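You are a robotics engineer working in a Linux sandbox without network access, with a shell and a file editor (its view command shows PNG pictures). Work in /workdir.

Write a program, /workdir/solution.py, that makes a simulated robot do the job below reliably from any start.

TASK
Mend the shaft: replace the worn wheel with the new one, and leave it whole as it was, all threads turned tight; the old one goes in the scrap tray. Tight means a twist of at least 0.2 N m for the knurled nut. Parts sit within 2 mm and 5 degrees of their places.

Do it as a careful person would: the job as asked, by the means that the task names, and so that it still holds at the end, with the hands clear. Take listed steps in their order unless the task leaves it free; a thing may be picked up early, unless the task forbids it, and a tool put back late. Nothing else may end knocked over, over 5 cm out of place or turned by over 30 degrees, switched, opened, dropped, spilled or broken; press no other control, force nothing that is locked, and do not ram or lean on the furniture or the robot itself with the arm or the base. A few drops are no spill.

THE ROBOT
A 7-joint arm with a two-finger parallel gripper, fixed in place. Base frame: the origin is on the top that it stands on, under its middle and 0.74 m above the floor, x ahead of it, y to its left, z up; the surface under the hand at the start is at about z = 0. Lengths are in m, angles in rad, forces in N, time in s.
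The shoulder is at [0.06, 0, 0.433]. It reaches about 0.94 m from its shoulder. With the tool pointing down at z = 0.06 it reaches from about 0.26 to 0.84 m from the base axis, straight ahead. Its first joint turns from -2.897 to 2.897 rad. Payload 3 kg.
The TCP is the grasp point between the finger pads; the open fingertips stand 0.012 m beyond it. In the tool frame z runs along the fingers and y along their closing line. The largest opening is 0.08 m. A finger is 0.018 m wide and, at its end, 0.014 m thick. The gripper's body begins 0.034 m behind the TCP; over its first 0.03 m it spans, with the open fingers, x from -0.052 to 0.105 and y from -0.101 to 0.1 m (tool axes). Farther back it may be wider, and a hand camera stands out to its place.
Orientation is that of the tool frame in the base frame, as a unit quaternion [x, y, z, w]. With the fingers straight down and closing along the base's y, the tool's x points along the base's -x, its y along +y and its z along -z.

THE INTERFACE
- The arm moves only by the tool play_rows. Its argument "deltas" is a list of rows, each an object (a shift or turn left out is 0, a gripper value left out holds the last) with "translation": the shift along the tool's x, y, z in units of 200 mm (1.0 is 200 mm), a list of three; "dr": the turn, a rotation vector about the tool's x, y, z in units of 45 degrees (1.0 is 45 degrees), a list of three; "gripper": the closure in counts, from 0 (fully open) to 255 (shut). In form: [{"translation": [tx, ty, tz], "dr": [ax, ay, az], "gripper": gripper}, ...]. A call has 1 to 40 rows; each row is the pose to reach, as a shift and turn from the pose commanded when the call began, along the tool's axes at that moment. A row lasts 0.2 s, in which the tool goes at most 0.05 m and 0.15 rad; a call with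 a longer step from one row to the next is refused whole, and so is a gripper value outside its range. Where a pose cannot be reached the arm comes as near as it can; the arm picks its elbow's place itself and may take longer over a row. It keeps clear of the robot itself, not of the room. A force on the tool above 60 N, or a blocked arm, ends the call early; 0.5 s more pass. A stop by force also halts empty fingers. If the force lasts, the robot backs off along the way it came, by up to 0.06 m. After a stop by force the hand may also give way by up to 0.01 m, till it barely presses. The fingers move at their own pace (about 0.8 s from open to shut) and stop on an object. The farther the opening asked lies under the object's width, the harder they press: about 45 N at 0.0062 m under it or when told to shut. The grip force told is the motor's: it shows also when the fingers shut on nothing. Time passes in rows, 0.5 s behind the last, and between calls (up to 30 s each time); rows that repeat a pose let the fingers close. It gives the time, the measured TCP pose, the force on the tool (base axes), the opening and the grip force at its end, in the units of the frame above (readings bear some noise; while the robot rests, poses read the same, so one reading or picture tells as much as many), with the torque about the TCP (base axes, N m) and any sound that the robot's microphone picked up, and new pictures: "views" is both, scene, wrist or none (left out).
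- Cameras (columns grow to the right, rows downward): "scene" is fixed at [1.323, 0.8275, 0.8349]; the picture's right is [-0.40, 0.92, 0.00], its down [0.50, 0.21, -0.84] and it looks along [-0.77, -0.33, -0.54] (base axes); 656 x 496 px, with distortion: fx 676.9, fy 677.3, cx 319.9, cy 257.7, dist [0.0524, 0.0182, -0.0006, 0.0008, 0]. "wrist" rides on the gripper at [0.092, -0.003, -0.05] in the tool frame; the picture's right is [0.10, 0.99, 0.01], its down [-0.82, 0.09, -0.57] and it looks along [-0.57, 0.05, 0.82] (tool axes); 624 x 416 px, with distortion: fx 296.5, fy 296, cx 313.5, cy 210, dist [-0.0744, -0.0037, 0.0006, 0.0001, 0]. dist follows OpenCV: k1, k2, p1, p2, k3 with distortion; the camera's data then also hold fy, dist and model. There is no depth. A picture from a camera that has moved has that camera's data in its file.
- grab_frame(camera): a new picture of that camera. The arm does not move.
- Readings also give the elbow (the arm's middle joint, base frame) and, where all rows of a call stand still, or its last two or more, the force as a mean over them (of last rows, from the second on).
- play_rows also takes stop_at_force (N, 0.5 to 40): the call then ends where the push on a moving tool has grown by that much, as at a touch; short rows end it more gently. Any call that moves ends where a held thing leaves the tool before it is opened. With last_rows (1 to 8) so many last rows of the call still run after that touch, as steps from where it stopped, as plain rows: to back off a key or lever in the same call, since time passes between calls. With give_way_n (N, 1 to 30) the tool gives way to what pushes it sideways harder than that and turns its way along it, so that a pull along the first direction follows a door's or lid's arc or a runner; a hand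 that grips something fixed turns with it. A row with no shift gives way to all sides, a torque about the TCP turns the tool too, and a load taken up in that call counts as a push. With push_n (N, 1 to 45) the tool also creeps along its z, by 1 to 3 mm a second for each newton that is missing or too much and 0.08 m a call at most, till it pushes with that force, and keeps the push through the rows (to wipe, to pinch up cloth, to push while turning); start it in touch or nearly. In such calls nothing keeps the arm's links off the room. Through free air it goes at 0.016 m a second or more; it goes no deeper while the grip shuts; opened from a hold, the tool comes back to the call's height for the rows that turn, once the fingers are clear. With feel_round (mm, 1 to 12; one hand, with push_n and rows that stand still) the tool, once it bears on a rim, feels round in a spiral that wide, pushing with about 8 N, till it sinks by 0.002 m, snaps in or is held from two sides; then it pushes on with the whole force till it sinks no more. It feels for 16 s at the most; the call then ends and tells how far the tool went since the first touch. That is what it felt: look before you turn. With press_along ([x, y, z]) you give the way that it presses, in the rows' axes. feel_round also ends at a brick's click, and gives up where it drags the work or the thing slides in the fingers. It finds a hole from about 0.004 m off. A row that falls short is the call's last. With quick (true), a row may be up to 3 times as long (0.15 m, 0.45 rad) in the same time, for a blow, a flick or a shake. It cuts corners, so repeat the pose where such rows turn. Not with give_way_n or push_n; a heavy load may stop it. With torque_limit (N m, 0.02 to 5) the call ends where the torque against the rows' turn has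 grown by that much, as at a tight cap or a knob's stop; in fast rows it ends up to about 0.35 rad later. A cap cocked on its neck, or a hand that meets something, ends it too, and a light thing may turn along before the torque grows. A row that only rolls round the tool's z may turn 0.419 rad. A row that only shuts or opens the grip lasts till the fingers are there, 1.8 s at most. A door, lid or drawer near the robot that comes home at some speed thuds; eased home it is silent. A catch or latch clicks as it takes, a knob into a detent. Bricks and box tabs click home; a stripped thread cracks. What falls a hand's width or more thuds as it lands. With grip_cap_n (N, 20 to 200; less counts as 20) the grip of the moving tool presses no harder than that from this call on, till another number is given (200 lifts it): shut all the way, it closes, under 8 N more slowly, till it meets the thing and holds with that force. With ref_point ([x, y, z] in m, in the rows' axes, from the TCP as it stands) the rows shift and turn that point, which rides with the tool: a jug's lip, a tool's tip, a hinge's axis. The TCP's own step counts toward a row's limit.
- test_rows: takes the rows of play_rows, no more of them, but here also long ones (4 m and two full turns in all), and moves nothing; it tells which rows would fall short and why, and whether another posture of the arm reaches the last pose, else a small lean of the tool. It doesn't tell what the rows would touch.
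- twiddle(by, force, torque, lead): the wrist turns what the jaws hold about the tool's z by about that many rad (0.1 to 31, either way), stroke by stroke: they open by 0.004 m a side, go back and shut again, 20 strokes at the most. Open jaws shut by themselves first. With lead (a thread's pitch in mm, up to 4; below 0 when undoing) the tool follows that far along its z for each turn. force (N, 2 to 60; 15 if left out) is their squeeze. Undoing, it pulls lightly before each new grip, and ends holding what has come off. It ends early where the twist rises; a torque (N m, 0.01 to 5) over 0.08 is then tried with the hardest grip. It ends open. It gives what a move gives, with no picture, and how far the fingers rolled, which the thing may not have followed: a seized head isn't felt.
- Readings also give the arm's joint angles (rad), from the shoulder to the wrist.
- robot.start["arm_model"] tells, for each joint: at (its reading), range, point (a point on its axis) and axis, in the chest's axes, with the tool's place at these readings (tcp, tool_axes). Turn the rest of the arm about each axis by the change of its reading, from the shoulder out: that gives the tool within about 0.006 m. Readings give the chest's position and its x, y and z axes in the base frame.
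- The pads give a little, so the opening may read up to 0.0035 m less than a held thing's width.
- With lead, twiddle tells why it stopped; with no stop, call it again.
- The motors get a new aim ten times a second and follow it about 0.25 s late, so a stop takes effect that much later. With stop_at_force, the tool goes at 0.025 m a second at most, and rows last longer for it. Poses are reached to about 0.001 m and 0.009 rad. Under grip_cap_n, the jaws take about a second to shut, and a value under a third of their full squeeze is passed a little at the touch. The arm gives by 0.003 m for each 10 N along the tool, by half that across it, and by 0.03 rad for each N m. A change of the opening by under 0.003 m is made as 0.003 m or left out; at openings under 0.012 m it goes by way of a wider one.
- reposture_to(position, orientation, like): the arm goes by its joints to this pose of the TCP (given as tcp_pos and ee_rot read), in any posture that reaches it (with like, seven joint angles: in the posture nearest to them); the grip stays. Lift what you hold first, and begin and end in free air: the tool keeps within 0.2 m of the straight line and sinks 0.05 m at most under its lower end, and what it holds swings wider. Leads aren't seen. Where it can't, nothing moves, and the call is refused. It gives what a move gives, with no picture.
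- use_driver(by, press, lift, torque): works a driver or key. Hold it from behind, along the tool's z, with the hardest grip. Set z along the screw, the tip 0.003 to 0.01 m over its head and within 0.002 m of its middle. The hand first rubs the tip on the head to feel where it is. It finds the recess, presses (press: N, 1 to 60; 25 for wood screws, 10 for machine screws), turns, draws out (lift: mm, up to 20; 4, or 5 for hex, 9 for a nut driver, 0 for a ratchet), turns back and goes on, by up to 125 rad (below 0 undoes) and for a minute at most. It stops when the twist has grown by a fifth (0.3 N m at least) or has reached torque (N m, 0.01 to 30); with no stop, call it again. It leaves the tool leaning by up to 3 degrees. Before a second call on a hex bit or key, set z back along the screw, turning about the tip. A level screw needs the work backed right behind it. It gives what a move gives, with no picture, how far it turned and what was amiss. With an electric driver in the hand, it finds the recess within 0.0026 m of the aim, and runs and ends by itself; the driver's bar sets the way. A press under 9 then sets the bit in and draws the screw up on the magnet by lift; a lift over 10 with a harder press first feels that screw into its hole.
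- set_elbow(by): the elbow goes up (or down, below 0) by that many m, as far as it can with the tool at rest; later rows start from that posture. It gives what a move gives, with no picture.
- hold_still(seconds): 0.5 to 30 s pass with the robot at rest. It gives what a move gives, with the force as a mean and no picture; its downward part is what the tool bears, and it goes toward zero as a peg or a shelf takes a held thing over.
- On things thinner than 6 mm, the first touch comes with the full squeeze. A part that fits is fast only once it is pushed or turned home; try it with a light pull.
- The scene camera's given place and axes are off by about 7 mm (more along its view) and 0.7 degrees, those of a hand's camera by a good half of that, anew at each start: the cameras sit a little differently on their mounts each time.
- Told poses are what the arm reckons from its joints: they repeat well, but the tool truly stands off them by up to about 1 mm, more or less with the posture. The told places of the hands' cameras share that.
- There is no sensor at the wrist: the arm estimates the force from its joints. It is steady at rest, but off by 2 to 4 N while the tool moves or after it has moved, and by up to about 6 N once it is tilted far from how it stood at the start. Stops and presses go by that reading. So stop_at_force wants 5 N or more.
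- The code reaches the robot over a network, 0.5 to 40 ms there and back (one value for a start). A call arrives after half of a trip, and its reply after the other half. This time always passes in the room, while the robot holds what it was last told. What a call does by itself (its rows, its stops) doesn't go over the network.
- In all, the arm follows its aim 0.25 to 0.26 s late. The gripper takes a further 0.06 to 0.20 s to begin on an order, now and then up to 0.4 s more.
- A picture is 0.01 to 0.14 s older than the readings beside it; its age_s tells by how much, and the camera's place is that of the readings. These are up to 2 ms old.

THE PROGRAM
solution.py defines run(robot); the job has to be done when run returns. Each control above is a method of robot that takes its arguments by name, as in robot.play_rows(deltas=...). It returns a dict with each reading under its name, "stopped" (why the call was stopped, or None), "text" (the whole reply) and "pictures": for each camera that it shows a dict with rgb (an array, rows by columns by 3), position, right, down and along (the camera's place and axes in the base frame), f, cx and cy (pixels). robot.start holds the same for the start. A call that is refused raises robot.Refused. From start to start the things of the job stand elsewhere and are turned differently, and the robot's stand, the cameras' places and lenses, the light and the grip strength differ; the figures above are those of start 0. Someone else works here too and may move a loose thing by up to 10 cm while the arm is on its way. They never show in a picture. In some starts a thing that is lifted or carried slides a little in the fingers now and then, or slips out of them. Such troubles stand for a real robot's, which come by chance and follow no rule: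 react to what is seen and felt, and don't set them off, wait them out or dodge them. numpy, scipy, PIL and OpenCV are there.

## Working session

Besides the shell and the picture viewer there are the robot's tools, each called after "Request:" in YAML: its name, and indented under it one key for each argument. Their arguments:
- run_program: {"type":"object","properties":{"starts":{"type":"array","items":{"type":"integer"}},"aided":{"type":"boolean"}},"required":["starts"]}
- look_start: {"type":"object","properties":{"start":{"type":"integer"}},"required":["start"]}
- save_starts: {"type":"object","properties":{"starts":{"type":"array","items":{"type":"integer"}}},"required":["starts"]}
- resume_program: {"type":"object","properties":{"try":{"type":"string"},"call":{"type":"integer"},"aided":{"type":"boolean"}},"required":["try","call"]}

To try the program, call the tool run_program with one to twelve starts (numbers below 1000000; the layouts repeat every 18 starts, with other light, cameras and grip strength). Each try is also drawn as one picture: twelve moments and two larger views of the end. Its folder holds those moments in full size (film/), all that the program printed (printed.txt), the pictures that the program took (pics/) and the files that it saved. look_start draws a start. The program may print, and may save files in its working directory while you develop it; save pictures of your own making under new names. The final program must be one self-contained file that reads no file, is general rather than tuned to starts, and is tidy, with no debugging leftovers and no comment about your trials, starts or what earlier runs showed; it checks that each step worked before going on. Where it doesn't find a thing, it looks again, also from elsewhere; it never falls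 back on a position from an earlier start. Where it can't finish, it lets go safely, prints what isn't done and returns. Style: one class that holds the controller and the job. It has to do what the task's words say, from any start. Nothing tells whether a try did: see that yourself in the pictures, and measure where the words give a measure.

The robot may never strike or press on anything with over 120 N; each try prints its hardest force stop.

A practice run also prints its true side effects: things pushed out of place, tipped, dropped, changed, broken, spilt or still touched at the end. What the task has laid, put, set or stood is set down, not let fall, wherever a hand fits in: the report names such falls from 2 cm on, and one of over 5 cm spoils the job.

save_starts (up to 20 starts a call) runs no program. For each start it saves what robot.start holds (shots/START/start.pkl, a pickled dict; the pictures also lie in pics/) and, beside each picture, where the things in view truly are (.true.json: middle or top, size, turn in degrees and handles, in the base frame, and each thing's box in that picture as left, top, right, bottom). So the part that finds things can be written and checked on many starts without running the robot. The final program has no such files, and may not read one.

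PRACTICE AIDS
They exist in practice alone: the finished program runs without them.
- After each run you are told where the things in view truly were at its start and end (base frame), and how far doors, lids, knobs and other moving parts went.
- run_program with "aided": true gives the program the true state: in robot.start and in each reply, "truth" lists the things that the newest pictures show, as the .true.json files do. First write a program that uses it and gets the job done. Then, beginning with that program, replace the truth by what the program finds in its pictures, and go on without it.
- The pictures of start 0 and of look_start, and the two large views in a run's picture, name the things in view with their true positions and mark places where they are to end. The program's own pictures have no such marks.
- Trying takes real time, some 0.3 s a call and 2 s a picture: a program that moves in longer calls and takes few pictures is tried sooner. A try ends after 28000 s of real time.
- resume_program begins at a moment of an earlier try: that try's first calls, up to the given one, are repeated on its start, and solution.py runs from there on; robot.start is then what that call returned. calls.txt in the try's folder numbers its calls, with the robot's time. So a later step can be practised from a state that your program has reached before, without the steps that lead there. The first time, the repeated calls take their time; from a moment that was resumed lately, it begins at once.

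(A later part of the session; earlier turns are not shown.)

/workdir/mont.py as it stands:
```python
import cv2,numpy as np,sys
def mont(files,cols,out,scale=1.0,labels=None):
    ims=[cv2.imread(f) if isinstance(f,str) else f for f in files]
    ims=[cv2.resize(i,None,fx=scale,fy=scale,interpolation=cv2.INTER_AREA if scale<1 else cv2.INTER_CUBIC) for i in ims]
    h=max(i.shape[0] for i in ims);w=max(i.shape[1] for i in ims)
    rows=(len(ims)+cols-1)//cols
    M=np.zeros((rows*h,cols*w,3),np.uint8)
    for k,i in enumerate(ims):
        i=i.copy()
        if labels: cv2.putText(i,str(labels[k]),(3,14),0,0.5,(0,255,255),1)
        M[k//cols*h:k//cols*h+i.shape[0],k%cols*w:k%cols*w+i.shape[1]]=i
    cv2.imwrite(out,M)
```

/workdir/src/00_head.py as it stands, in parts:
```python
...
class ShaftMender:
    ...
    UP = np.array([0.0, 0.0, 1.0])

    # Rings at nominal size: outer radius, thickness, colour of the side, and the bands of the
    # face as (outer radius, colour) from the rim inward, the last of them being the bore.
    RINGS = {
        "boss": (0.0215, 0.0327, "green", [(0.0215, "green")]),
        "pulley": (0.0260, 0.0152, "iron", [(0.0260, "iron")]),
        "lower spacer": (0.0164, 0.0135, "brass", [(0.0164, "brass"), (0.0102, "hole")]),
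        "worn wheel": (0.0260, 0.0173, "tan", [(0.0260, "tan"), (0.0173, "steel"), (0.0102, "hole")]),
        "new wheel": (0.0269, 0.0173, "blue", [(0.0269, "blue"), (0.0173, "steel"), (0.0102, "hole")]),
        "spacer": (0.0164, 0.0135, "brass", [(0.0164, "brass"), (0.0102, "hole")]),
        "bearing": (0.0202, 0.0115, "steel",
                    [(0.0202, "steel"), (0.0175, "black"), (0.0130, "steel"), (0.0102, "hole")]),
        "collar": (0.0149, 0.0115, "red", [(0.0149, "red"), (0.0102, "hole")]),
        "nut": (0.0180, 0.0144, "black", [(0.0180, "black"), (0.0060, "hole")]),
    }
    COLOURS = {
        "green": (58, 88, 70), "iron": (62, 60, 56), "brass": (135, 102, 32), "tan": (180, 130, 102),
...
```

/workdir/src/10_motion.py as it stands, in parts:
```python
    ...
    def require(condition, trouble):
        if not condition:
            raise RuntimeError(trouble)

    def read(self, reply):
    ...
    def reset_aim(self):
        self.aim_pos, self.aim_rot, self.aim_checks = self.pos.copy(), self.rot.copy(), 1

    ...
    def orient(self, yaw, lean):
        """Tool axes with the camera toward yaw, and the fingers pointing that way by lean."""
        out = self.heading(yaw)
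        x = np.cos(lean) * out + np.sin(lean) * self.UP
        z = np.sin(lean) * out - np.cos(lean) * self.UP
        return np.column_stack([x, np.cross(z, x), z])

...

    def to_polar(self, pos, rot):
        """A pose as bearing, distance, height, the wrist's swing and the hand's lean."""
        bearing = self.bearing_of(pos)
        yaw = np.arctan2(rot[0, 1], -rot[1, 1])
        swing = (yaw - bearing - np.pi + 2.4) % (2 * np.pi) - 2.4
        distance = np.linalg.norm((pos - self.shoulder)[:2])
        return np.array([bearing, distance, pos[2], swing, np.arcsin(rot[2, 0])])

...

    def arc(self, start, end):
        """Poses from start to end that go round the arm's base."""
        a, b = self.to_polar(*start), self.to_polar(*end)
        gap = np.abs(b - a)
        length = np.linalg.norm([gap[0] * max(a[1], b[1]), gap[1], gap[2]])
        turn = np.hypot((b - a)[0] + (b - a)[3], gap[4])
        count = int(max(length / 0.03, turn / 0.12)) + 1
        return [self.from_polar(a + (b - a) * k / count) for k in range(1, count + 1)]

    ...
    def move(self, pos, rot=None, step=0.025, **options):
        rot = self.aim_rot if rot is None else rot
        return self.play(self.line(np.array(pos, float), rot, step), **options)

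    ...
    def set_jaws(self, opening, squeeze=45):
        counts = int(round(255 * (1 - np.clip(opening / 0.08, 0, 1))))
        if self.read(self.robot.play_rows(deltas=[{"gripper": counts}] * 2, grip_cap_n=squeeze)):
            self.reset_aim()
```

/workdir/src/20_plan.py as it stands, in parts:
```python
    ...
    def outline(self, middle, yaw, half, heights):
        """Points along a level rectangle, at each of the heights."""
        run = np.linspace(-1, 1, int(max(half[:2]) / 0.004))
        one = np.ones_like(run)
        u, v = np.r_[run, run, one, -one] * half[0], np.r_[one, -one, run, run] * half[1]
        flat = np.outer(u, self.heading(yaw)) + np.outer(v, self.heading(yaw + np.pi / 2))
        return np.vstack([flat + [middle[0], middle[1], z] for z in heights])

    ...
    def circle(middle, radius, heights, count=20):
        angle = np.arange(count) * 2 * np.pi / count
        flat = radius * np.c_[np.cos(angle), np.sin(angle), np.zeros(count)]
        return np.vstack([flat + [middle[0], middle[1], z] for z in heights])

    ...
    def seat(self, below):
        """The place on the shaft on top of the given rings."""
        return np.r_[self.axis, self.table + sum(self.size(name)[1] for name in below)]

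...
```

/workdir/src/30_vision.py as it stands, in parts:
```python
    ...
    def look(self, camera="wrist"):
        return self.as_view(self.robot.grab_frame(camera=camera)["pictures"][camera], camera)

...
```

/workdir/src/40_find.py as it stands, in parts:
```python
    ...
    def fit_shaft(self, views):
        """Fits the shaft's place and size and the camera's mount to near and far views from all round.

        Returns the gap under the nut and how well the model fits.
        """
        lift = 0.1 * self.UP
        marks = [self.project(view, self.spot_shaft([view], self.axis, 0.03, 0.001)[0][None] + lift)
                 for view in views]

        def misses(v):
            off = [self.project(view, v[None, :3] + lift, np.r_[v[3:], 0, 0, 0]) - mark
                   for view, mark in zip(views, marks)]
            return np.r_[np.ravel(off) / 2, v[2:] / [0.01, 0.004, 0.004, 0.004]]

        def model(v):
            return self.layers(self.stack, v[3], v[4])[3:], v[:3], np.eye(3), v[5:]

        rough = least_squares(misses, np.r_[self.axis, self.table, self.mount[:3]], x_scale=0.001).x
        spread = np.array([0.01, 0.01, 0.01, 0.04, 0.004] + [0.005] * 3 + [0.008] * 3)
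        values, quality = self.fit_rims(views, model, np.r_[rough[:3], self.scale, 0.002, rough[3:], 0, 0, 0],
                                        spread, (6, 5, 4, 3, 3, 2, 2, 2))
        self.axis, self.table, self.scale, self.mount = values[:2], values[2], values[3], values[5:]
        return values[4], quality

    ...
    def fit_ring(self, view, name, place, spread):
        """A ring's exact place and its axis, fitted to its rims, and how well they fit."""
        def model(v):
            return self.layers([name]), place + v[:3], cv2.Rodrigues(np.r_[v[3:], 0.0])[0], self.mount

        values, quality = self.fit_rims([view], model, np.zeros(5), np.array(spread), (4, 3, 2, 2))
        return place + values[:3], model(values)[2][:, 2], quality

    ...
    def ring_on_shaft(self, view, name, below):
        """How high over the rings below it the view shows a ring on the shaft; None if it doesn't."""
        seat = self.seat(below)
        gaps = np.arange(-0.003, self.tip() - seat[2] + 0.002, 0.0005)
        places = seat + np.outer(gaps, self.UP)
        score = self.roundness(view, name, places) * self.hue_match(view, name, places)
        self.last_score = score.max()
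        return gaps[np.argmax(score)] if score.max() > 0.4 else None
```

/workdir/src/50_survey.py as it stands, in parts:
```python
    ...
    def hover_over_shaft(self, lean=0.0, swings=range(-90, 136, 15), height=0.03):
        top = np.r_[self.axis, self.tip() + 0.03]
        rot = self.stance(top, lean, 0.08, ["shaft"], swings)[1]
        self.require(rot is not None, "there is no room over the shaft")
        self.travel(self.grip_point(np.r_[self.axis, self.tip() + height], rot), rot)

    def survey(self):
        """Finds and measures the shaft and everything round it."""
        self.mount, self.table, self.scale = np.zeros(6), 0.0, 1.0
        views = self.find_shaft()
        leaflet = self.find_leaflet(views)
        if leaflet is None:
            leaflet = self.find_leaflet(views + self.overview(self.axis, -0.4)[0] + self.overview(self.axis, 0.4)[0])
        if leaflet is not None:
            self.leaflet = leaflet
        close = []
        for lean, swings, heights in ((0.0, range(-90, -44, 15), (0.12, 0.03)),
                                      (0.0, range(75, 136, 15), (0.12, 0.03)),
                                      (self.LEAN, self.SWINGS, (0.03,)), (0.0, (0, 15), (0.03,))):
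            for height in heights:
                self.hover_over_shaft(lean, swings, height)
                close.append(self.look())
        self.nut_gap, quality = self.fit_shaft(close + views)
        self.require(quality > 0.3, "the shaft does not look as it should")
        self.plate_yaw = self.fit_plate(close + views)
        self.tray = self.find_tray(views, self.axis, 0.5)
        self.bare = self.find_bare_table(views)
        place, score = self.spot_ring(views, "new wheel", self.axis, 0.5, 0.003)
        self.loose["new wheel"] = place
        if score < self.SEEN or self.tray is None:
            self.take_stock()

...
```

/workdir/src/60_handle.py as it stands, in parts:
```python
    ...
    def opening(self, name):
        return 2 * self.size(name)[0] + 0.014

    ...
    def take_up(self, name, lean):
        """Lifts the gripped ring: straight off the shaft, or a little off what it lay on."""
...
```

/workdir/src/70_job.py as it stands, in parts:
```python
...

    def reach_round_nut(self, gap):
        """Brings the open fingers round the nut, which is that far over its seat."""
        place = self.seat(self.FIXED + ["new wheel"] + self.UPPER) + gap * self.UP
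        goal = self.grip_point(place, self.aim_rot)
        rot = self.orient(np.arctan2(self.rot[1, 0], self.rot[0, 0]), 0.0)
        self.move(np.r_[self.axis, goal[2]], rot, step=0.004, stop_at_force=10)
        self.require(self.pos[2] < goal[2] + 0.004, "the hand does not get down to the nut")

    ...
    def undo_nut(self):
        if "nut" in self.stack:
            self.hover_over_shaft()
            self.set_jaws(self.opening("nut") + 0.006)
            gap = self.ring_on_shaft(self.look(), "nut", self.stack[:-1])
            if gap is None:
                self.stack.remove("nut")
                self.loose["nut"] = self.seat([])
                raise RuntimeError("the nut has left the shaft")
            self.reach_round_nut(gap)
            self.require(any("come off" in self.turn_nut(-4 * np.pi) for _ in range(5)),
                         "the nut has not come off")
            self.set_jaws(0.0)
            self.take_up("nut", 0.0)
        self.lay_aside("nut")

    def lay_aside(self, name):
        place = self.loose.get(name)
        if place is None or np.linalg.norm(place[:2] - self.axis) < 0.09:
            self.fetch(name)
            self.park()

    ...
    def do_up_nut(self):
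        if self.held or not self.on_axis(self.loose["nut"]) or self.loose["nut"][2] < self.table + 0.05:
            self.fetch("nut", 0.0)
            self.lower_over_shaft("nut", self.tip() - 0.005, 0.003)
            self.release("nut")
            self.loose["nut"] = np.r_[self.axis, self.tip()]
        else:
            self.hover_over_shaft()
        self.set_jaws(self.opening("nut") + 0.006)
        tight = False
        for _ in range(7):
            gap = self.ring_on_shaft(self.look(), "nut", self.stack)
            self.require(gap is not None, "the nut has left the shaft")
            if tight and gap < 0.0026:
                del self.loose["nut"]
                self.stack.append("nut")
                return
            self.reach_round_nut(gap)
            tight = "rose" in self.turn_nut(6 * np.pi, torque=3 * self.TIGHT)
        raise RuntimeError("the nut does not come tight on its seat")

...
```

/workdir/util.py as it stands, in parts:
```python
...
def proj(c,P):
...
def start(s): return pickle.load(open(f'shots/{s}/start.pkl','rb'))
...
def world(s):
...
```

```bash
cd /workdir && grep -v TRUTH runs/012_start4/log.txt | sed -n '47,86p' | cut -c1-290; echo; grep -v TRUTH runs/012_start1/log.txt | sed -n '62,92p' | cut -c1-290
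```

```text
  = find_tray [[view view view view] [0.2141 0.4564] 0.5000] -> [[0.4375 0.4644] 0.5880 [0.0642 0.085 ]] 0.7s   
  = spot_ring [[view view view view] new wheel [0.2141 0.4564] 0.5000 0.0030] -> [[ 0.3561  0.5894 -0.0067] 0.6338] 0.7s   
  = persist [survey] -> True 6.5s   
>> persist [undo_nut]
      #32 play_rows 2  t 39.1 [0.2138, 0.4565, 0.1669] F [0.3, 1.5, 0.1] w 0.0801 0.0 j [ 1.28  0.34 -0.04  2.44  0.03  0.36 -0.02]  
      #33 play_rows 1  t 39.9 [0.2139, 0.4564, 0.1669] F [0.3, 1.4, 0.1] w 0.0801 0.0 j [ 1.28  0.34 -0.04  2.45  0.03  0.36 -0.02]  
      #34 play_rows 2 {'grip_cap_n': 45} t 41.2 [0.2139, 0.4564, 0.1668] F [0.4, 1.4, 0.1] w 0.0551 0.1 j [ 1.28  0.34 -0.04  2.45  0.03  0.36 -0.02]  
      #35 grab_frame 
      pic 11
  = ring_on_shaft [view nut [boss pulley lower spacer worn wheel spacer]] -> 0.0045 0.0s 0.73  
      #36 play_rows 11 {'stop_at_force': 10} t 43.9 [0.2142, 0.4565, 0.1237] F [-0.5, 0.6, 1.9] w 0.0551 0.1 j [ 1.27  0.46 -0.02  2.42  0.04  0.27 -0.03]  
      #37 twiddle 0 {'by': -12.566370614359172} t 98.2 [0.2139, 0.4556, 0.1265] F [0.0, 1.0, -0.2] w 0.0544 0.1 j [ 0.38  0.64  0.73  2.35 -1.    0.49 -2.45]  ['fingers rolled: -12.566']
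      #38 twiddle 0 {'by': -12.566370614359172} t 162.0 [0.2142, 0.4558, 0.1302] F [-0.2, 0.2, -0.3] w 0.0541 0.0 j [ 0.29  0.69  0.82  2.34 -1.05  0.55 -2.44]  ['fingers rolled: -12.566']
      #39 twiddle 0 {'by': -12.566370614359172} t 252.4 [0.2142, 0.4565, 0.1341] F [0.8, 0.2, -0.6] w 0.0534 0.0 j [ 0.47  0.57  0.65  2.37 -0.85  0.44 -1.24]  ['fingers rolled: -10.21']
      #40 twiddle 0 {'by': -12.566370614359172} t 320.6 [0.2145, 0.4564, 0.1375] F [-0.8, 0.5, -0.4] w 0.0547 0.1 j [ 0.3   0.65  0.82  2.35 -1.    0.55 -2.14]  ['fingers rolled: -7.679']
      #41 twiddle 0 {'by': -12.566370614359172} t 377.4 [0.2146, 0.4551, 0.1434] F [0.4, 1.1, -0.7] w 0.0143 0.1 j [ 0.15  0.75  0.97  2.34 -1.16  0.66 -3.27] STOP: the grip shut on nothing ['fingers rolled: -10.664']
      #42 play_rows 2  t 378.3 [0.2144, 0.4552, 0.1631] F [-0.8, 0.8, -1.1] w 0.0 34.2 j [ 0.1   0.72  1.03  2.36 -1.1   0.68 -3.3 ]  
>> take_stock []
      #43 play_rows 2 {'grip_cap_n': 45} t 379.8 [0.2144, 0.4553, 0.163] F [-0.8, 0.9, -1.1] w 0.0796 0.1 j [ 0.1   0.72  1.03  2.36 -1.1   0.68 -3.3 ]  
      #44 play_rows 18  t 381.7 [0.2376, 0.4226, 0.2121] F [-0.4, 0.2, -0.8] w 0.0796 0.0 j [-0.39  1.44  1.49  2.43 -1.51  1.35 -3.65]  
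      #45 play_rows 8  t 383.8 [0.2381, 0.422, 0.4001] F [-0.2, 1.1, -0.4] w 0.0796 0.1 j [-0.36  1.46  1.95  2.31 -1.19  1.69 -3.65]  
      #46 reposture_to 0  t 390.8 [0.2923, 0.2904, 0.4001] F [-0.3, 1.0, -0.4] w 0.0796 0.1 j [ 0.83 -0.22  0.07  2.36  0.01  1.44 -0.01]  
      #47 play_rows 1  t 391.6 [0.2923, 0.2903, 0.3999] F [-0.7, 1.4, -0.4] w 0.0796 0.0 j [ 0.83 -0.22  0.06  2.35  0.02  1.45 -0.02]  
      #48 grab_frame 
      pic 12
      #49 play_rows 6  t 393.4 [0.2716, 0.4102, 0.4001] F [-0.8, 0.1, 0.6] w 0.0796 0.0 j [ 0.91 -0.15  0.18  2.29  0.03  1.13 -0.02]  
      #50 play_rows 1  t 394.2 [0.2718, 0.4098, 0.4001] F [-0.8, 0.3, 0.3] w 0.0796 0.1 j [ 0.91 -0.15  0.18  2.29  0.03  1.13 -0.02]  
      #51 grab_frame 
      pic 13
      #52 play_rows 6  t 396.1 [0.1398, 0.4544, 0.4006] F [1.1, 1.7, -1.0] w 0.0796 0.1 j [ 1.04 -0.15  0.34  2.29  0.06  1.14 -0.04]  
      #53 play_rows 1  t 396.8 [0.1403, 0.4544, 0.4006] F [1.0, 1.8, -1.0] w 0.0796 0.0 j [ 1.04 -0.15  0.34  2.29  0.06  1.14 -0.04]  
      #54 grab_frame 
      pic 14
      #55 play_rows 6  t 398.5 [0.0511, 0.3703, 0.4003] F [0.1, 1.3, -0.4] w 0.0796 0.1 j [ 1.21 -0.25  0.37  2.36  0.07  1.44 -0.07]  
      #56 play_rows 1  t 399.2 [0.0507, 0.3714, 0.4003] F [0.3, 1.4, -0.5] w 0.0796 0.0 j [ 1.21 -0.24  0.37  2.36  0.07  1.44 -0.07]  
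      #57 grab_frame 
      pic 15
  = find_tray [[view view view view] [0.2141 0.4564 0.433 ] 0.5500] -> [[0.4386 0.4645] 0.5730 [0.0645 0.0852]] 1.1s   
  = spot_ring [[view view view view] new wheel [ 0.3561  0.5894 -0.0067] 0.0090 0.0030] -> [[ 0.3561  0.5894 -0.0067] 0.6390] 0.1s   
      #58 play_rows 12  t 403.5 [0.2138, 0.4567, 0.1662] F [0.2, 0.9, -0.4] w 0.0796 0.0 j [ 1.03  0.35  0.19  2.44 -0.16  0.37  0.11]  

      #41 play_rows 1  t 209.6 [0.4811, 0.2287, 0.1477] F [1.3, -1.9, -2.6] w 0.0365 35.6 j [-0.47  0.62  0.84  2.37 -1.    0.55 -3.34]  
      #42 play_rows 6 {'stop_at_force': 25} t 211.3 [0.4817, 0.2281, 0.1743] F [0.5, -2.5, -1.0] w 0.0365 35.8 j [-0.54  0.56  0.93  2.4  -0.91  0.58 -3.4 ]  
>> park []
  = stance_at [nut [ 0.5716  0.0782 -0.0015] 0.0000] -> [2.7790 arr(3, 3)] 0.1s  swing 0 
>> set_down [[ 0.5716  0.0782 -0.0015] arr(3, 3)]
      #43 play_rows 17  t 213.4 [0.504, 0.2002, 0.1744] F [0.2, -1.5, -0.7] w 0.036 33.4 j [-0.99  1.38  1.39  2.31 -1.55  1.32 -3.64]  
      #44 play_rows 7  t 215.4 [0.5036, 0.1998, 0.3448] F [-0.5, -2.5, -2.4] w 0.036 32.7 j [-0.98  1.59  1.86  2.26 -1.4   1.81 -3.64]  
      #45 play_rows 1  t 216.1 [0.5037, 0.1998, 0.3452] F [-0.3, -2.1, -2.4] w 0.036 34.1 j [-0.98  1.59  1.86  2.26 -1.4   1.81 -3.64]  
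>> take_stock []
      #46 play_rows 14  t 217.0 [0.5017, 0.1982, 0.3457] F [-0.2, -2.2, -0.8] w 0.036 32.8 j [-0.95  1.72  1.91  2.27 -1.48  1.92 -3.64]  
      #47 play_rows 3  t 218.2 [0.5024, 0.1981, 0.4006] F [-0.3, -1.6, -1.4] w 0.036 33.3 j [-0.92  1.61  1.99  2.2  -1.35  1.94 -3.64]  
      #48 play_rows 1  t 218.9 [0.5023, 0.1982, 0.4002] F [-0.5, -1.9, -1.3] w 0.036 33.1 j [-0.92  1.61  1.99  2.2  -1.35  1.94 -3.64]  
>> take_stock []
      #49 play_rows 14  t 219.8 [0.5009, 0.1968, 0.4004] F [0.0, -2.1, -1.0] w 0.036 33.6 j [-0.88  1.72  2.04  2.2  -1.41  2.03 -3.64]  
      #50 play_rows 1  t 220.5 [0.501, 0.1964, 0.4001] F [-0.4, -1.9, -0.9] w 0.036 33.0 j [-0.88  1.72  2.04  2.2  -1.41  2.04 -3.64]  
      #51 play_rows 1  t 221.2 [0.501, 0.1964, 0.4001] F [-0.1, -2.2, -0.8] w 0.036 33.1 j [-0.88  1.72  2.04  2.2  -1.41  2.04 -3.64]  
>> take_stock []
      #52 play_rows 14  t 222.1 [0.4999, 0.1964, 0.3998] F [-0.2, -2.3, -0.4] w 0.036 32.8 j [-0.88  1.72  2.04  2.2  -1.41  2.04 -3.64]  
      #53 play_rows 1  t 222.8 [0.4989, 0.1966, 0.4003] F [-0.2, -2.7, -0.1] w 0.036 33.1 j [-0.88  1.72  2.04  2.21 -1.4   2.04 -3.64]  
      #54 play_rows 1  t 223.6 [0.4991, 0.1966, 0.4003] F [-0.3, -2.3, -0.1] w 0.036 33.7 j [-0.88  1.72  2.04  2.21 -1.4   2.04 -3.64]  
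>> take_stock []
      #55 play_rows 14  t 224.5 [0.4991, 0.1966, 0.4002] F [0.0, -2.6, -0.1] w 0.036 33.3 j [-0.88  1.72  2.04  2.21 -1.4   2.04 -3.64]  
      #56 play_rows 1  t 225.2 [0.4978, 0.1959, 0.4001] F [-0.2, -2.1, 0.3] w 0.036 33.4 j [-0.88  1.72  2.04  2.21 -1.4   2.04 -3.64]  
      #57 play_rows 1  t 225.9 [0.4979, 0.1959, 0.4001] F [-0.2, -2.1, 0.2] w 0.036 33.1 j [-0.88  1.72  2.04  2.21 -1.4   2.04 -3.64]  
>> take_stock []
      #58 play_rows 14  t 226.8 [0.4969, 0.1963, 0.4006] F [-0.1, -2.0, -0.1] w 0.036 33.2 j [-0.88  1.72  2.04  2.21 -1.4   2.04 -3.64]  
      #59 play_rows 1  t 227.6 [0.497, 0.1963, 0.4002] F [-0.1, -1.9, 0.0] w 0.036 32.7 j [-0.88  1.72  2.04  2.21 -1.4   2.04 -3.64]  
  = persist [undo_nut] -> False 0.5s   
>> persist [withdraw]
      #60 play_rows 1  t 228.3 [0.497, 0.1963, 0.4002] F [0.0, -2.2, -0.1] w 0.036 33.8 j [-0.88  1.72  2.04  2.21 -1.4   2.04 -3.64]  
>> park []
```

```bash
cd /workdir && grep -E "TRUTH knurled|TRUTH end|SHAFT|twiddle|ring_on|fit_shaft" runs/012_start4/log.txt | cut -c1-250; echo;  grep -E "TRUTH knurled|TRUTH end|SHAFT|twiddle|ring_on|fit_shaft" runs/012_start1/log.txt | cut -c1-250; cat runs/012_start4/calls.txt | sed -n 36,42p; grep -B1 -A3 "tw " runs/003_start11/printed.txt | cut -c1-200 | head -40
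```

```text
        TRUTH end collar [0.214, 0.456] [0.094, 0.106] 0
        TRUTH knurled nut [0.214, 0.456] [0.108, 0.123] 0
  = fit_shaft [[view view view view view]] -> [0.0031 0.5835] 1.3s   
  SHAFT [0.2141 0.4564] table -0.0067 scale 0.975 [ 0.0017 -0.0024  0.0023  0.007   0.0024 -0.0038]
  = ring_on_shaft [view nut [boss pulley lower spacer worn wheel spacer]] -> 0.0045 0.0s 0.73  
      #37 twiddle 0 {'by': -12.566370614359172} t 98.2 [0.2139, 0.4556, 0.1265] F [0.0, 1.0, -0.2] w 0.0544 0.1 j [ 0.38  0.64  0.73  2.35 -1.    0.49 -2.45]  ['fingers rolled: -12.566']
      #38 twiddle 0 {'by': -12.566370614359172} t 162.0 [0.2142, 0.4558, 0.1302] F [-0.2, 0.2, -0.3] w 0.0541 0.0 j [ 0.29  0.69  0.82  2.34 -1.05  0.55 -2.44]  ['fingers rolled: -12.566']
      #39 twiddle 0 {'by': -12.566370614359172} t 252.4 [0.2142, 0.4565, 0.1341] F [0.8, 0.2, -0.6] w 0.0534 0.0 j [ 0.47  0.57  0.65  2.37 -0.85  0.44 -1.24]  ['fingers rolled: -10.21']
      #40 twiddle 0 {'by': -12.566370614359172} t 320.6 [0.2145, 0.4564, 0.1375] F [-0.8, 0.5, -0.4] w 0.0547 0.1 j [ 0.3   0.65  0.82  2.35 -1.    0.55 -2.14]  ['fingers rolled: -7.679']
      #41 twiddle 0 {'by': -12.566370614359172} t 377.4 [0.2146, 0.4551, 0.1434] F [0.4, 1.1, -0.7] w 0.0143 0.1 j [ 0.15  0.75  0.97  2.34 -1.16  0.66 -3.27] STOP: the grip shut on nothing ['fingers rolled: -10.664']
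        TRUTH knurled nut [0.214, 0.456] [0.116, 0.13] 0
  = ring_on_shaft [view nut [boss pulley lower spacer worn wheel spacer]] -> 0.0115 0.0s 0.88  
      #63 twiddle 0 {'by': -12.566370614359172} t 476.6 [0.2141, 0.4559, 0.1353] F [0.2, 0.1, -0.3] w 0.0553 0.2 j [ 0.29  0.67  0.83  2.35 -1.04  0.55 -2.75]  ['fingers rolled: -9.756']
      #64 twiddle 0 {'by': -12.566370614359172} t 495.5 [0.2144, 0.4564, 0.1402] F [0.2, 0.6, -1.5] w 0.0342 19.4 j [ 0.18  0.74  0.94  2.34 -1.13  0.64 -3.41] STOP: it has come off its thread and is still held ['fingers rolled: -3.84']

        TRUTH end collar [0.481, 0.228] [0.104, 0.115] 0
        TRUTH knurled nut [0.481, 0.228] [0.117, 0.131] 0
  = fit_shaft [[view view view view view]] -> [0.0004 0.5812] 1.3s   
  SHAFT [0.4816 0.2282] table -0.0015 scale 1.018 [-0.0043  0.0006  0.0002  0.0022  0.002   0.0033]
  = ring_on_shaft [view nut [boss pulley lower spacer worn wheel spacer]] -> 0.0005 0.0s 0.66  
      #37 twiddle 0 {'by': -12.566370614359172} t 98.2 [0.4819, 0.2282, 0.1332] F [0.1, -1.8, -0.2] w 0.0571 0.1 j [-0.22  0.55  0.61  2.37 -0.82  0.43 -2.56]  ['fingers rolled: -12.566']
      #38 twiddle 0 {'by': -12.566370614359172} t 161.1 [0.4815, 0.228, 0.1368] F [0.3, -2.2, 0.5] w 0.0569 0.1 j [-0.28  0.56  0.66  2.37 -0.88  0.46 -2.53]  ['fingers rolled: -12.566']
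      #39 twiddle 0 {'by': -12.566370614359172} t 207.9 [0.4814, 0.228, 0.1446] F [1.1, -1.0, -1.8] w 0.0367 17.5 j [-0.46  0.63  0.83  2.37 -1.01  0.55 -3.33] STOP: it has come off its thread and is still held ['fingers rolled: -10.297']
        TRUTH knurled nut [0.57, 0.078] [-0.003, 0.012] 0
36 43.9 s play_rows
37 98.2 s twiddle
38 162.0 s twiddle
39 252.4 s twiddle
40 320.6 s twiddle
41 377.4 s twiddle
42 378.3 s play_rows
```

View /workdir/runs/012_start4/film.png

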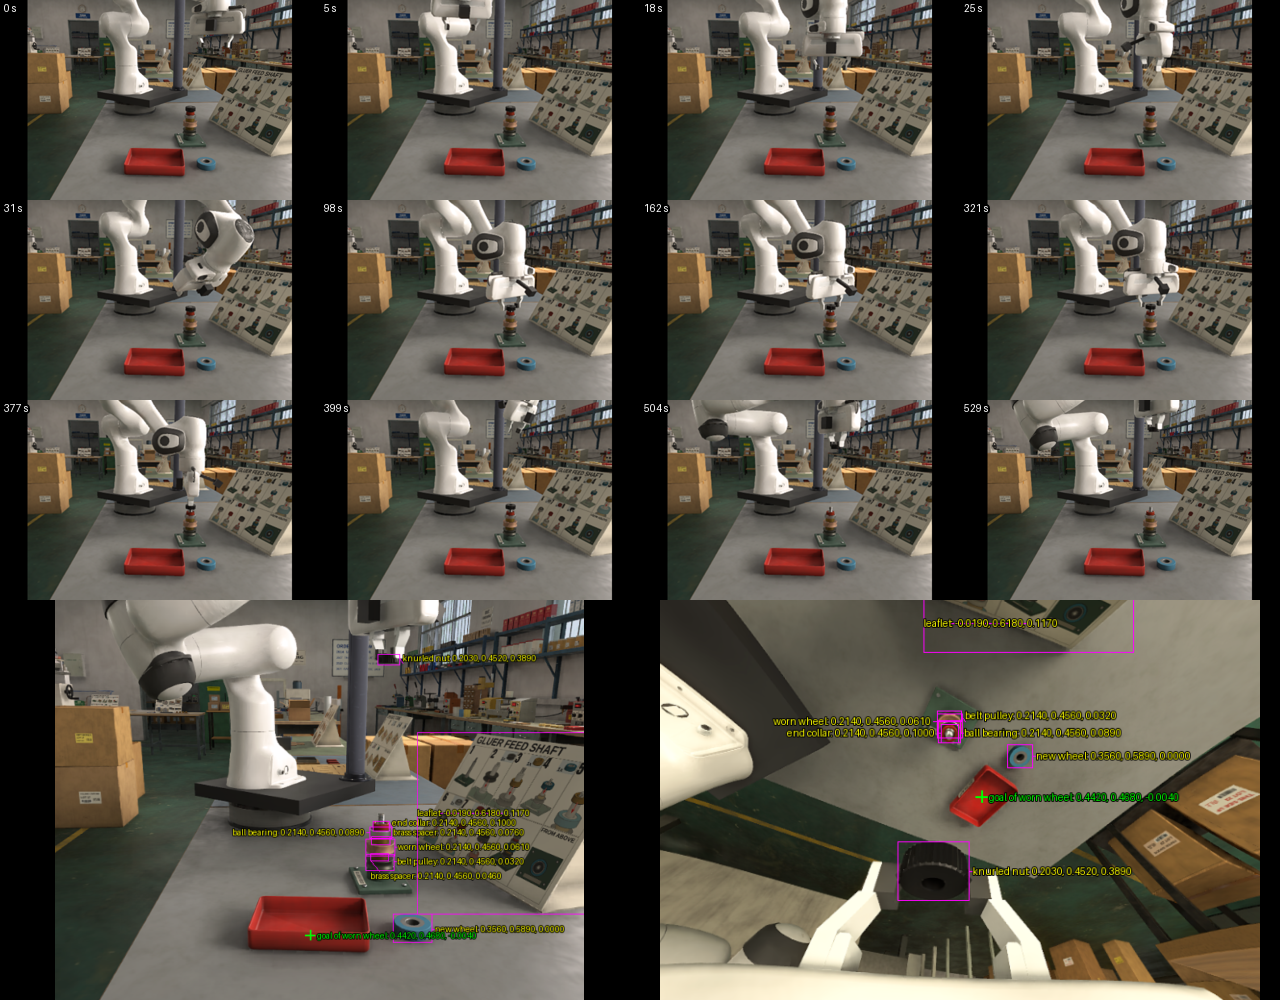

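```bash
cd /workdir && cat > t_stand.py <<'E'
from util import *
import sys
ims=[]
for s in [0,2,3,4,5,8,9,11,12,14,15,17]:
    m=world(s); c=start(s)['pictures']['scene']; im=np.ascontiguousarray(c['rgb'][:,:,::-1])
    P=m.outline(m.STAND.mean(0),0,np.ptp(m.STAND,axis=0)/2,[.07,.10])[::3]
    for u in proj(c,P): cv2.circle(im,tuple(u.astype(int)),0,(0,255,0),-1)
    for u in proj(c,np.array([[-.13,.16,z] for z in np.arange(.1,.6,.02)])): cv2.circle(im,tuple(u.astype(int)),1,(0,0,255),-1)
    u=proj(c,[0.05,0,.12])[0]; k=c['f']/np.linalg.norm(c['position']-np.array([0,0,.1]))*.38
    A=np.array([[200/k,0,200-200/k*u[0]],[0,200/k,150-200/k*u[1]]])
    ims.append(cv2.warpAffine(im,A,(400,300),flags=cv2.INTER_CUBIC))
mont(ims,4,'v/a.png',labels=[0,2,3,4,5,8,9,11,12,14,15,17])
E
python t_stand.py
```

```text
(no output)
```

View /workdir/v/a.png

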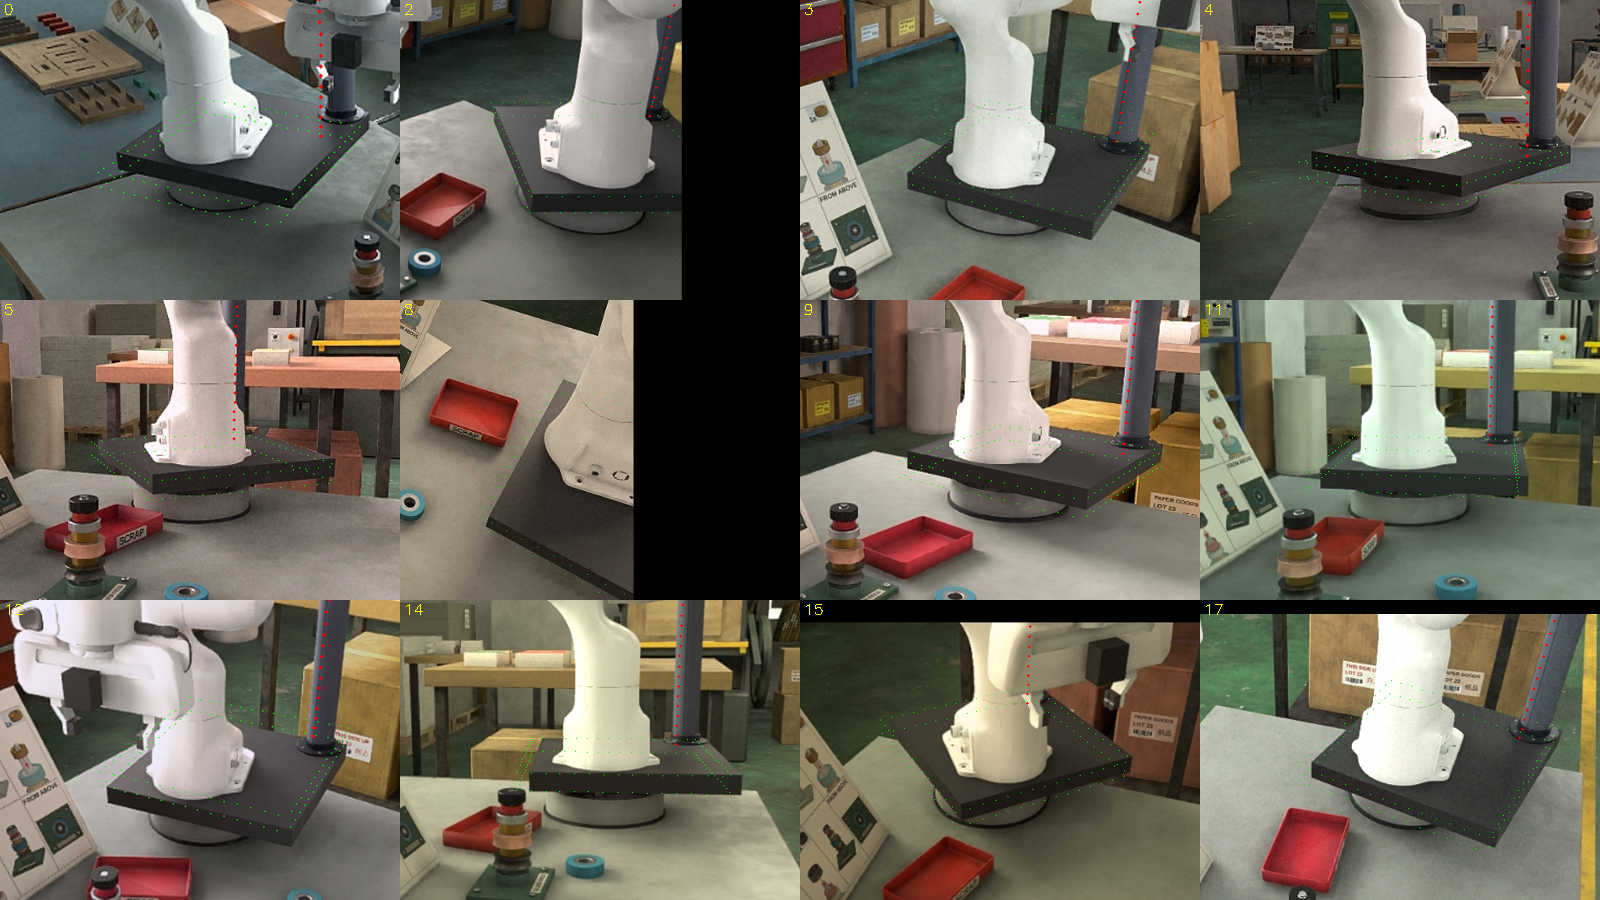

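```bash
cd /workdir && cat > ed.py <<'E'
def sub(f,a,b,n=1):
    p='/workdir/src/'+f; s=open(p).read()
    assert s.count(a)>=1,('missing',a)
    assert n==0 or s.count(a)==n,('count',s.count(a),a)
    open(p,'w').write(s.replace(a,b))
def cut(f,a,b,new):
    p='/workdir/src/'+f; s=open(p).read()
    i=s.index(a); j=len(s) if b is None else s.index(b,i+1)
    open(p,'w').write(s[:i]+new+s[j:])
E
python - <<'E'
from ed import *
sub('10_motion.py','''    def to_polar(self, pos, rot):
        """A pose as bearing, distance, height, the wrist's swing and the hand's lean."""''','''    def to_polar(self, pos, rot, near=0.6):
        """A pose as bearing, distance, height, the wrist's swing (near a given one) and the hand's lean."""''')
sub('10_motion.py','swing = (yaw - bearing - np.pi + 2.4) % (2 * np.pi) - 2.4','swing = (yaw - bearing - near) % (2 * np.pi) - np.pi + near')
cut('10_motion.py','    def arc(','        gap = ','''    def arc(self, start, end):
        """Poses that go round the arm's base, from one at the wrist's present swing to another."""
        a, b = self.to_polar(*start, near=-self.joints[6]), self.to_polar(*end)
''')
for a,b in [('0.0260, 0.0173, "tan", [(0.0260, "tan"), (0.0173,','0.0257, 0.0173, "tan", [(0.0257, "tan"), (0.0176,'),('[(0.0269, "blue"), (0.0173,','[(0.0269, "blue"), (0.0176,')]: sub('00_head.py',a,b)
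for a,b in [('0.0164','0.0162'),('0.0202','0.0200'),('0.0149','0.0148'),('0.0180','0.0178'),('0.0175','0.0174'),('0.0060','0.0062')]: sub('00_head.py',a,b,0)
cut('40_find.py','        self.last_score',None,'''        self.last_score = score.max()
        if score.max() < 0.4:
            return None
        spread = [0.0003, 0.0003, 0.003, 0.01, 0.01]
        return self.fit_ring(view, name, places[np.argmax(score)], spread)[0][2] - seat[2]
''')
cut('70_job.py','    def reach_round_nut','    def lay_aside','''    def nut_gap(self):
        """How far the nut is over its seat, as seen from where the hand is."""
        below = [name for name in self.stack if name != "nut"]
        gap = self.ring_on_shaft(self.look(), "nut", below)
        if gap is None:
            self.hover_over_shaft()
            gap = self.ring_on_shaft(self.look(), "nut", below)
        if gap is None:
            self.stack, self.loose["nut"] = below, self.seat([])
            raise RuntimeError("the nut has left the shaft")
        return gap

    def turn_nut(self, gap, by, **options):
        """Brings the open fingers round the nut and turns it. Tells why it stopped."""
        rot = self.orient(np.arctan2(self.rot[1, 0], self.rot[0, 0]), 0.0)
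        height = self.seat(self.FIXED + ["new wheel"] + self.UPPER)[2] + gap + 0.010
        self.move(np.r_[self.axis, height], rot, step=0.004, stop_at_force=10)
        self.require(self.pos[2] < height + 0.004, "the hand does not get down to the nut")
        self.read(self.robot.twiddle(by=by, force=35, lead=np.sign(by) * self.PITCH_MM, **options))
        self.reset_aim()
        return self.stopped or ""

    def undo_nut(self):
        if "nut" in self.stack:
            self.hover_over_shaft()
        for _ in range(10):
            if "nut" not in self.stack:
                return self.lay_aside("nut")
            self.set_jaws(self.opening("nut") + 0.006)
            if "come off" in self.turn_nut(self.nut_gap(), -3 * np.pi):
                self.set_jaws(0.0)
                self.take_up("nut", 0.0)
        raise RuntimeError("the nut has not come off")

''')
cut('70_job.py','            gap = self.ring_on_shaft(self.look(), "nut", self.stack)\n','            if tight','''            gap = self.nut_gap()
''')
sub('70_job.py','''            self.reach_round_nut(gap)
            tight = "rose" in self.turn_nut(6 * np.pi''','''            tight = "rose" in self.turn_nut(gap, 5 * np.pi''')
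sub('50_survey.py','self.nut_gap, quality = self.fit_shaft(close + views)','quality = self.fit_shaft(close + views)')
sub('40_find.py','return values[4], quality','return quality')
sub('40_find.py','Returns the gap under the nut and how well the model fits.','Returns how well the model fits.')
E
sh build.sh src/dev_log.py; cat > lg.sh <<'E'
# brief log: lg.sh run [pattern-from]
grep -vE "^      #[0-9]+ (play_rows|grab_frame).*[] ] +$|^      pic|grab_frame|stance_at|= persist" runs/$1/log.txt | sed -E 's/STOP: stopped in row ([0-9]+): the force on the tool changed.*/FSTOP\1/; s/\[view( view)*\]/V/; s/arr\(3, 3\)/R/g; s/  +/ /g; s/\{.stop_at_force.: ([0-9]+)\}/f\1/; s/\[boss pulley[a-z ]*\]//; s/play_rows/p/' | cut -c1-${2:-200}
E
```

```text
(no output)
```

Request:
run_program:
  starts: [4,1]
  aided: true

```text
start 4: the program ran to its end; ended at 1679 s after 439 calls; force stops 0; side effects: none; picture: runs/013_start4/film.png
truly, at the start (base frame, m): belt pulley middle [0.214, 0.456, 0.032], turned 41.0 degrees; brass spacer middle [0.214, 0.456, 0.046], turned 41.0 degrees; new wheel middle [0.356, 0.589, 0.0], turned -62.0 degrees; brass spacer middle [0.214, 0.456, 0.076], turned 41.0 degrees; ball bearing middle [0.214, 0.456, 0.089], turned 41.0 degrees; end collar middle [0.214, 0.456, 0.1], turned 41.0 degrees; knurled nut middle [0.214, 0.456, 0.116], turned 134.0 degrees; worn wheel middle [0.214, 0.456, 0.061], turned 41.0 degrees; scrap tray top [0.442, 0.468, -0.004], turned -56.0 degrees; leaflet middle [-0.019, 0.618, 0.117], turned 53.0 degrees
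truly, at the end (base frame, m): belt pulley middle [0.214, 0.456, 0.032], turned 41.0 degrees; brass spacer middle [0.214, 0.457, 0.046], turned 41.0 degrees; new wheel middle [0.214, 0.456, 0.061], turned -144.0 degrees; brass spacer middle [0.214, 0.456, 0.076], turned 35.0 degrees; ball bearing middle [0.215, 0.456, 0.089], turned 39.0 degrees; end collar middle [0.214, 0.456, 0.1], turned 26.0 degrees; knurled nut middle [0.214, 0.456, 0.114], turned -8.0 degrees; worn wheel middle [0.442, 0.467, 0.004], turned -84.0 degrees; scrap tray top [0.443, 0.469, -0.004], turned -56.0 degrees; leaflet middle [-0.019, 0.618, 0.117], turned 53.0 degrees
Trouble: something is in the way of the worn wheel.
Trouble: the nut does not come tight on its seat.
Trouble: the nut does not come tight on its seat.
The shaft is mended.

start 1: the program ran to its end; ended at 869 s after 528 calls; force stops 0; side effects: none; picture: runs/013_start1/film.png
truly, at the start (base frame, m): belt pulley middle [0.481, 0.228, 0.039], turned 14.0 degrees; brass spacer middle [0.481, 0.228, 0.053], turned 14.0 degrees; new wheel middle [0.727, 0.256, 0.006], turned 160.0 degrees; brass spacer middle [0.481, 0.228, 0.085], turned 14.0 degrees; ball bearing middle [0.481, 0.228, 0.098], turned 14.0 degrees; end collar middle [0.481, 0.228, 0.109], turned 14.0 degrees; knurled nut middle [0.481, 0.228, 0.124], turned 126.0 degrees; worn wheel middle [0.481, 0.228, 0.069], turned 14.0 degrees; scrap tray top [0.671, 0.358, 0.001], turned 11.0 degrees; leaflet middle [0.42, 0.499, 0.134], turned 17.0 degrees
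truly, at the end (base frame, m): belt pulley middle [0.481, 0.228, 0.039], turned 14.0 degrees; brass spacer middle [0.481, 0.228, 0.053], turned 14.0 degrees; new wheel middle [0.727, 0.256, 0.006], turned 160.0 degrees; brass spacer middle [0.572, -0.062, 0.004], turned -37.0 degrees; ball bearing middle [0.451, 0.058, 0.003], turned -36.0 degrees; end collar middle [0.611, 0.158, 0.003], turned -13.0 degrees; knurled nut middle [0.576, 0.072, 0.005], turned 122.0 degrees; worn wheel middle [0.452, 0.193, 0.034], turned 122.0 degrees; scrap tray top [0.674, 0.359, 0.001], turned 12.0 degrees
Trouble: the nut slipped out of the fingers.
Trouble: something is in the way of the worn wheel.
Trouble: something is in the way of the worn wheel.
Trouble: the worn wheel slipped out of the fingers.
Trouble: it found no way there; nothing moved.
Trouble: it found no way there; nothing moved.
Trouble: it found no way there; nothing moved.
Not done: put the worn wheel in the scrap tray; fit the new wheel; fit the spacer; fit the bearing; fit the collar; turn the nut tight; check the tray.
```

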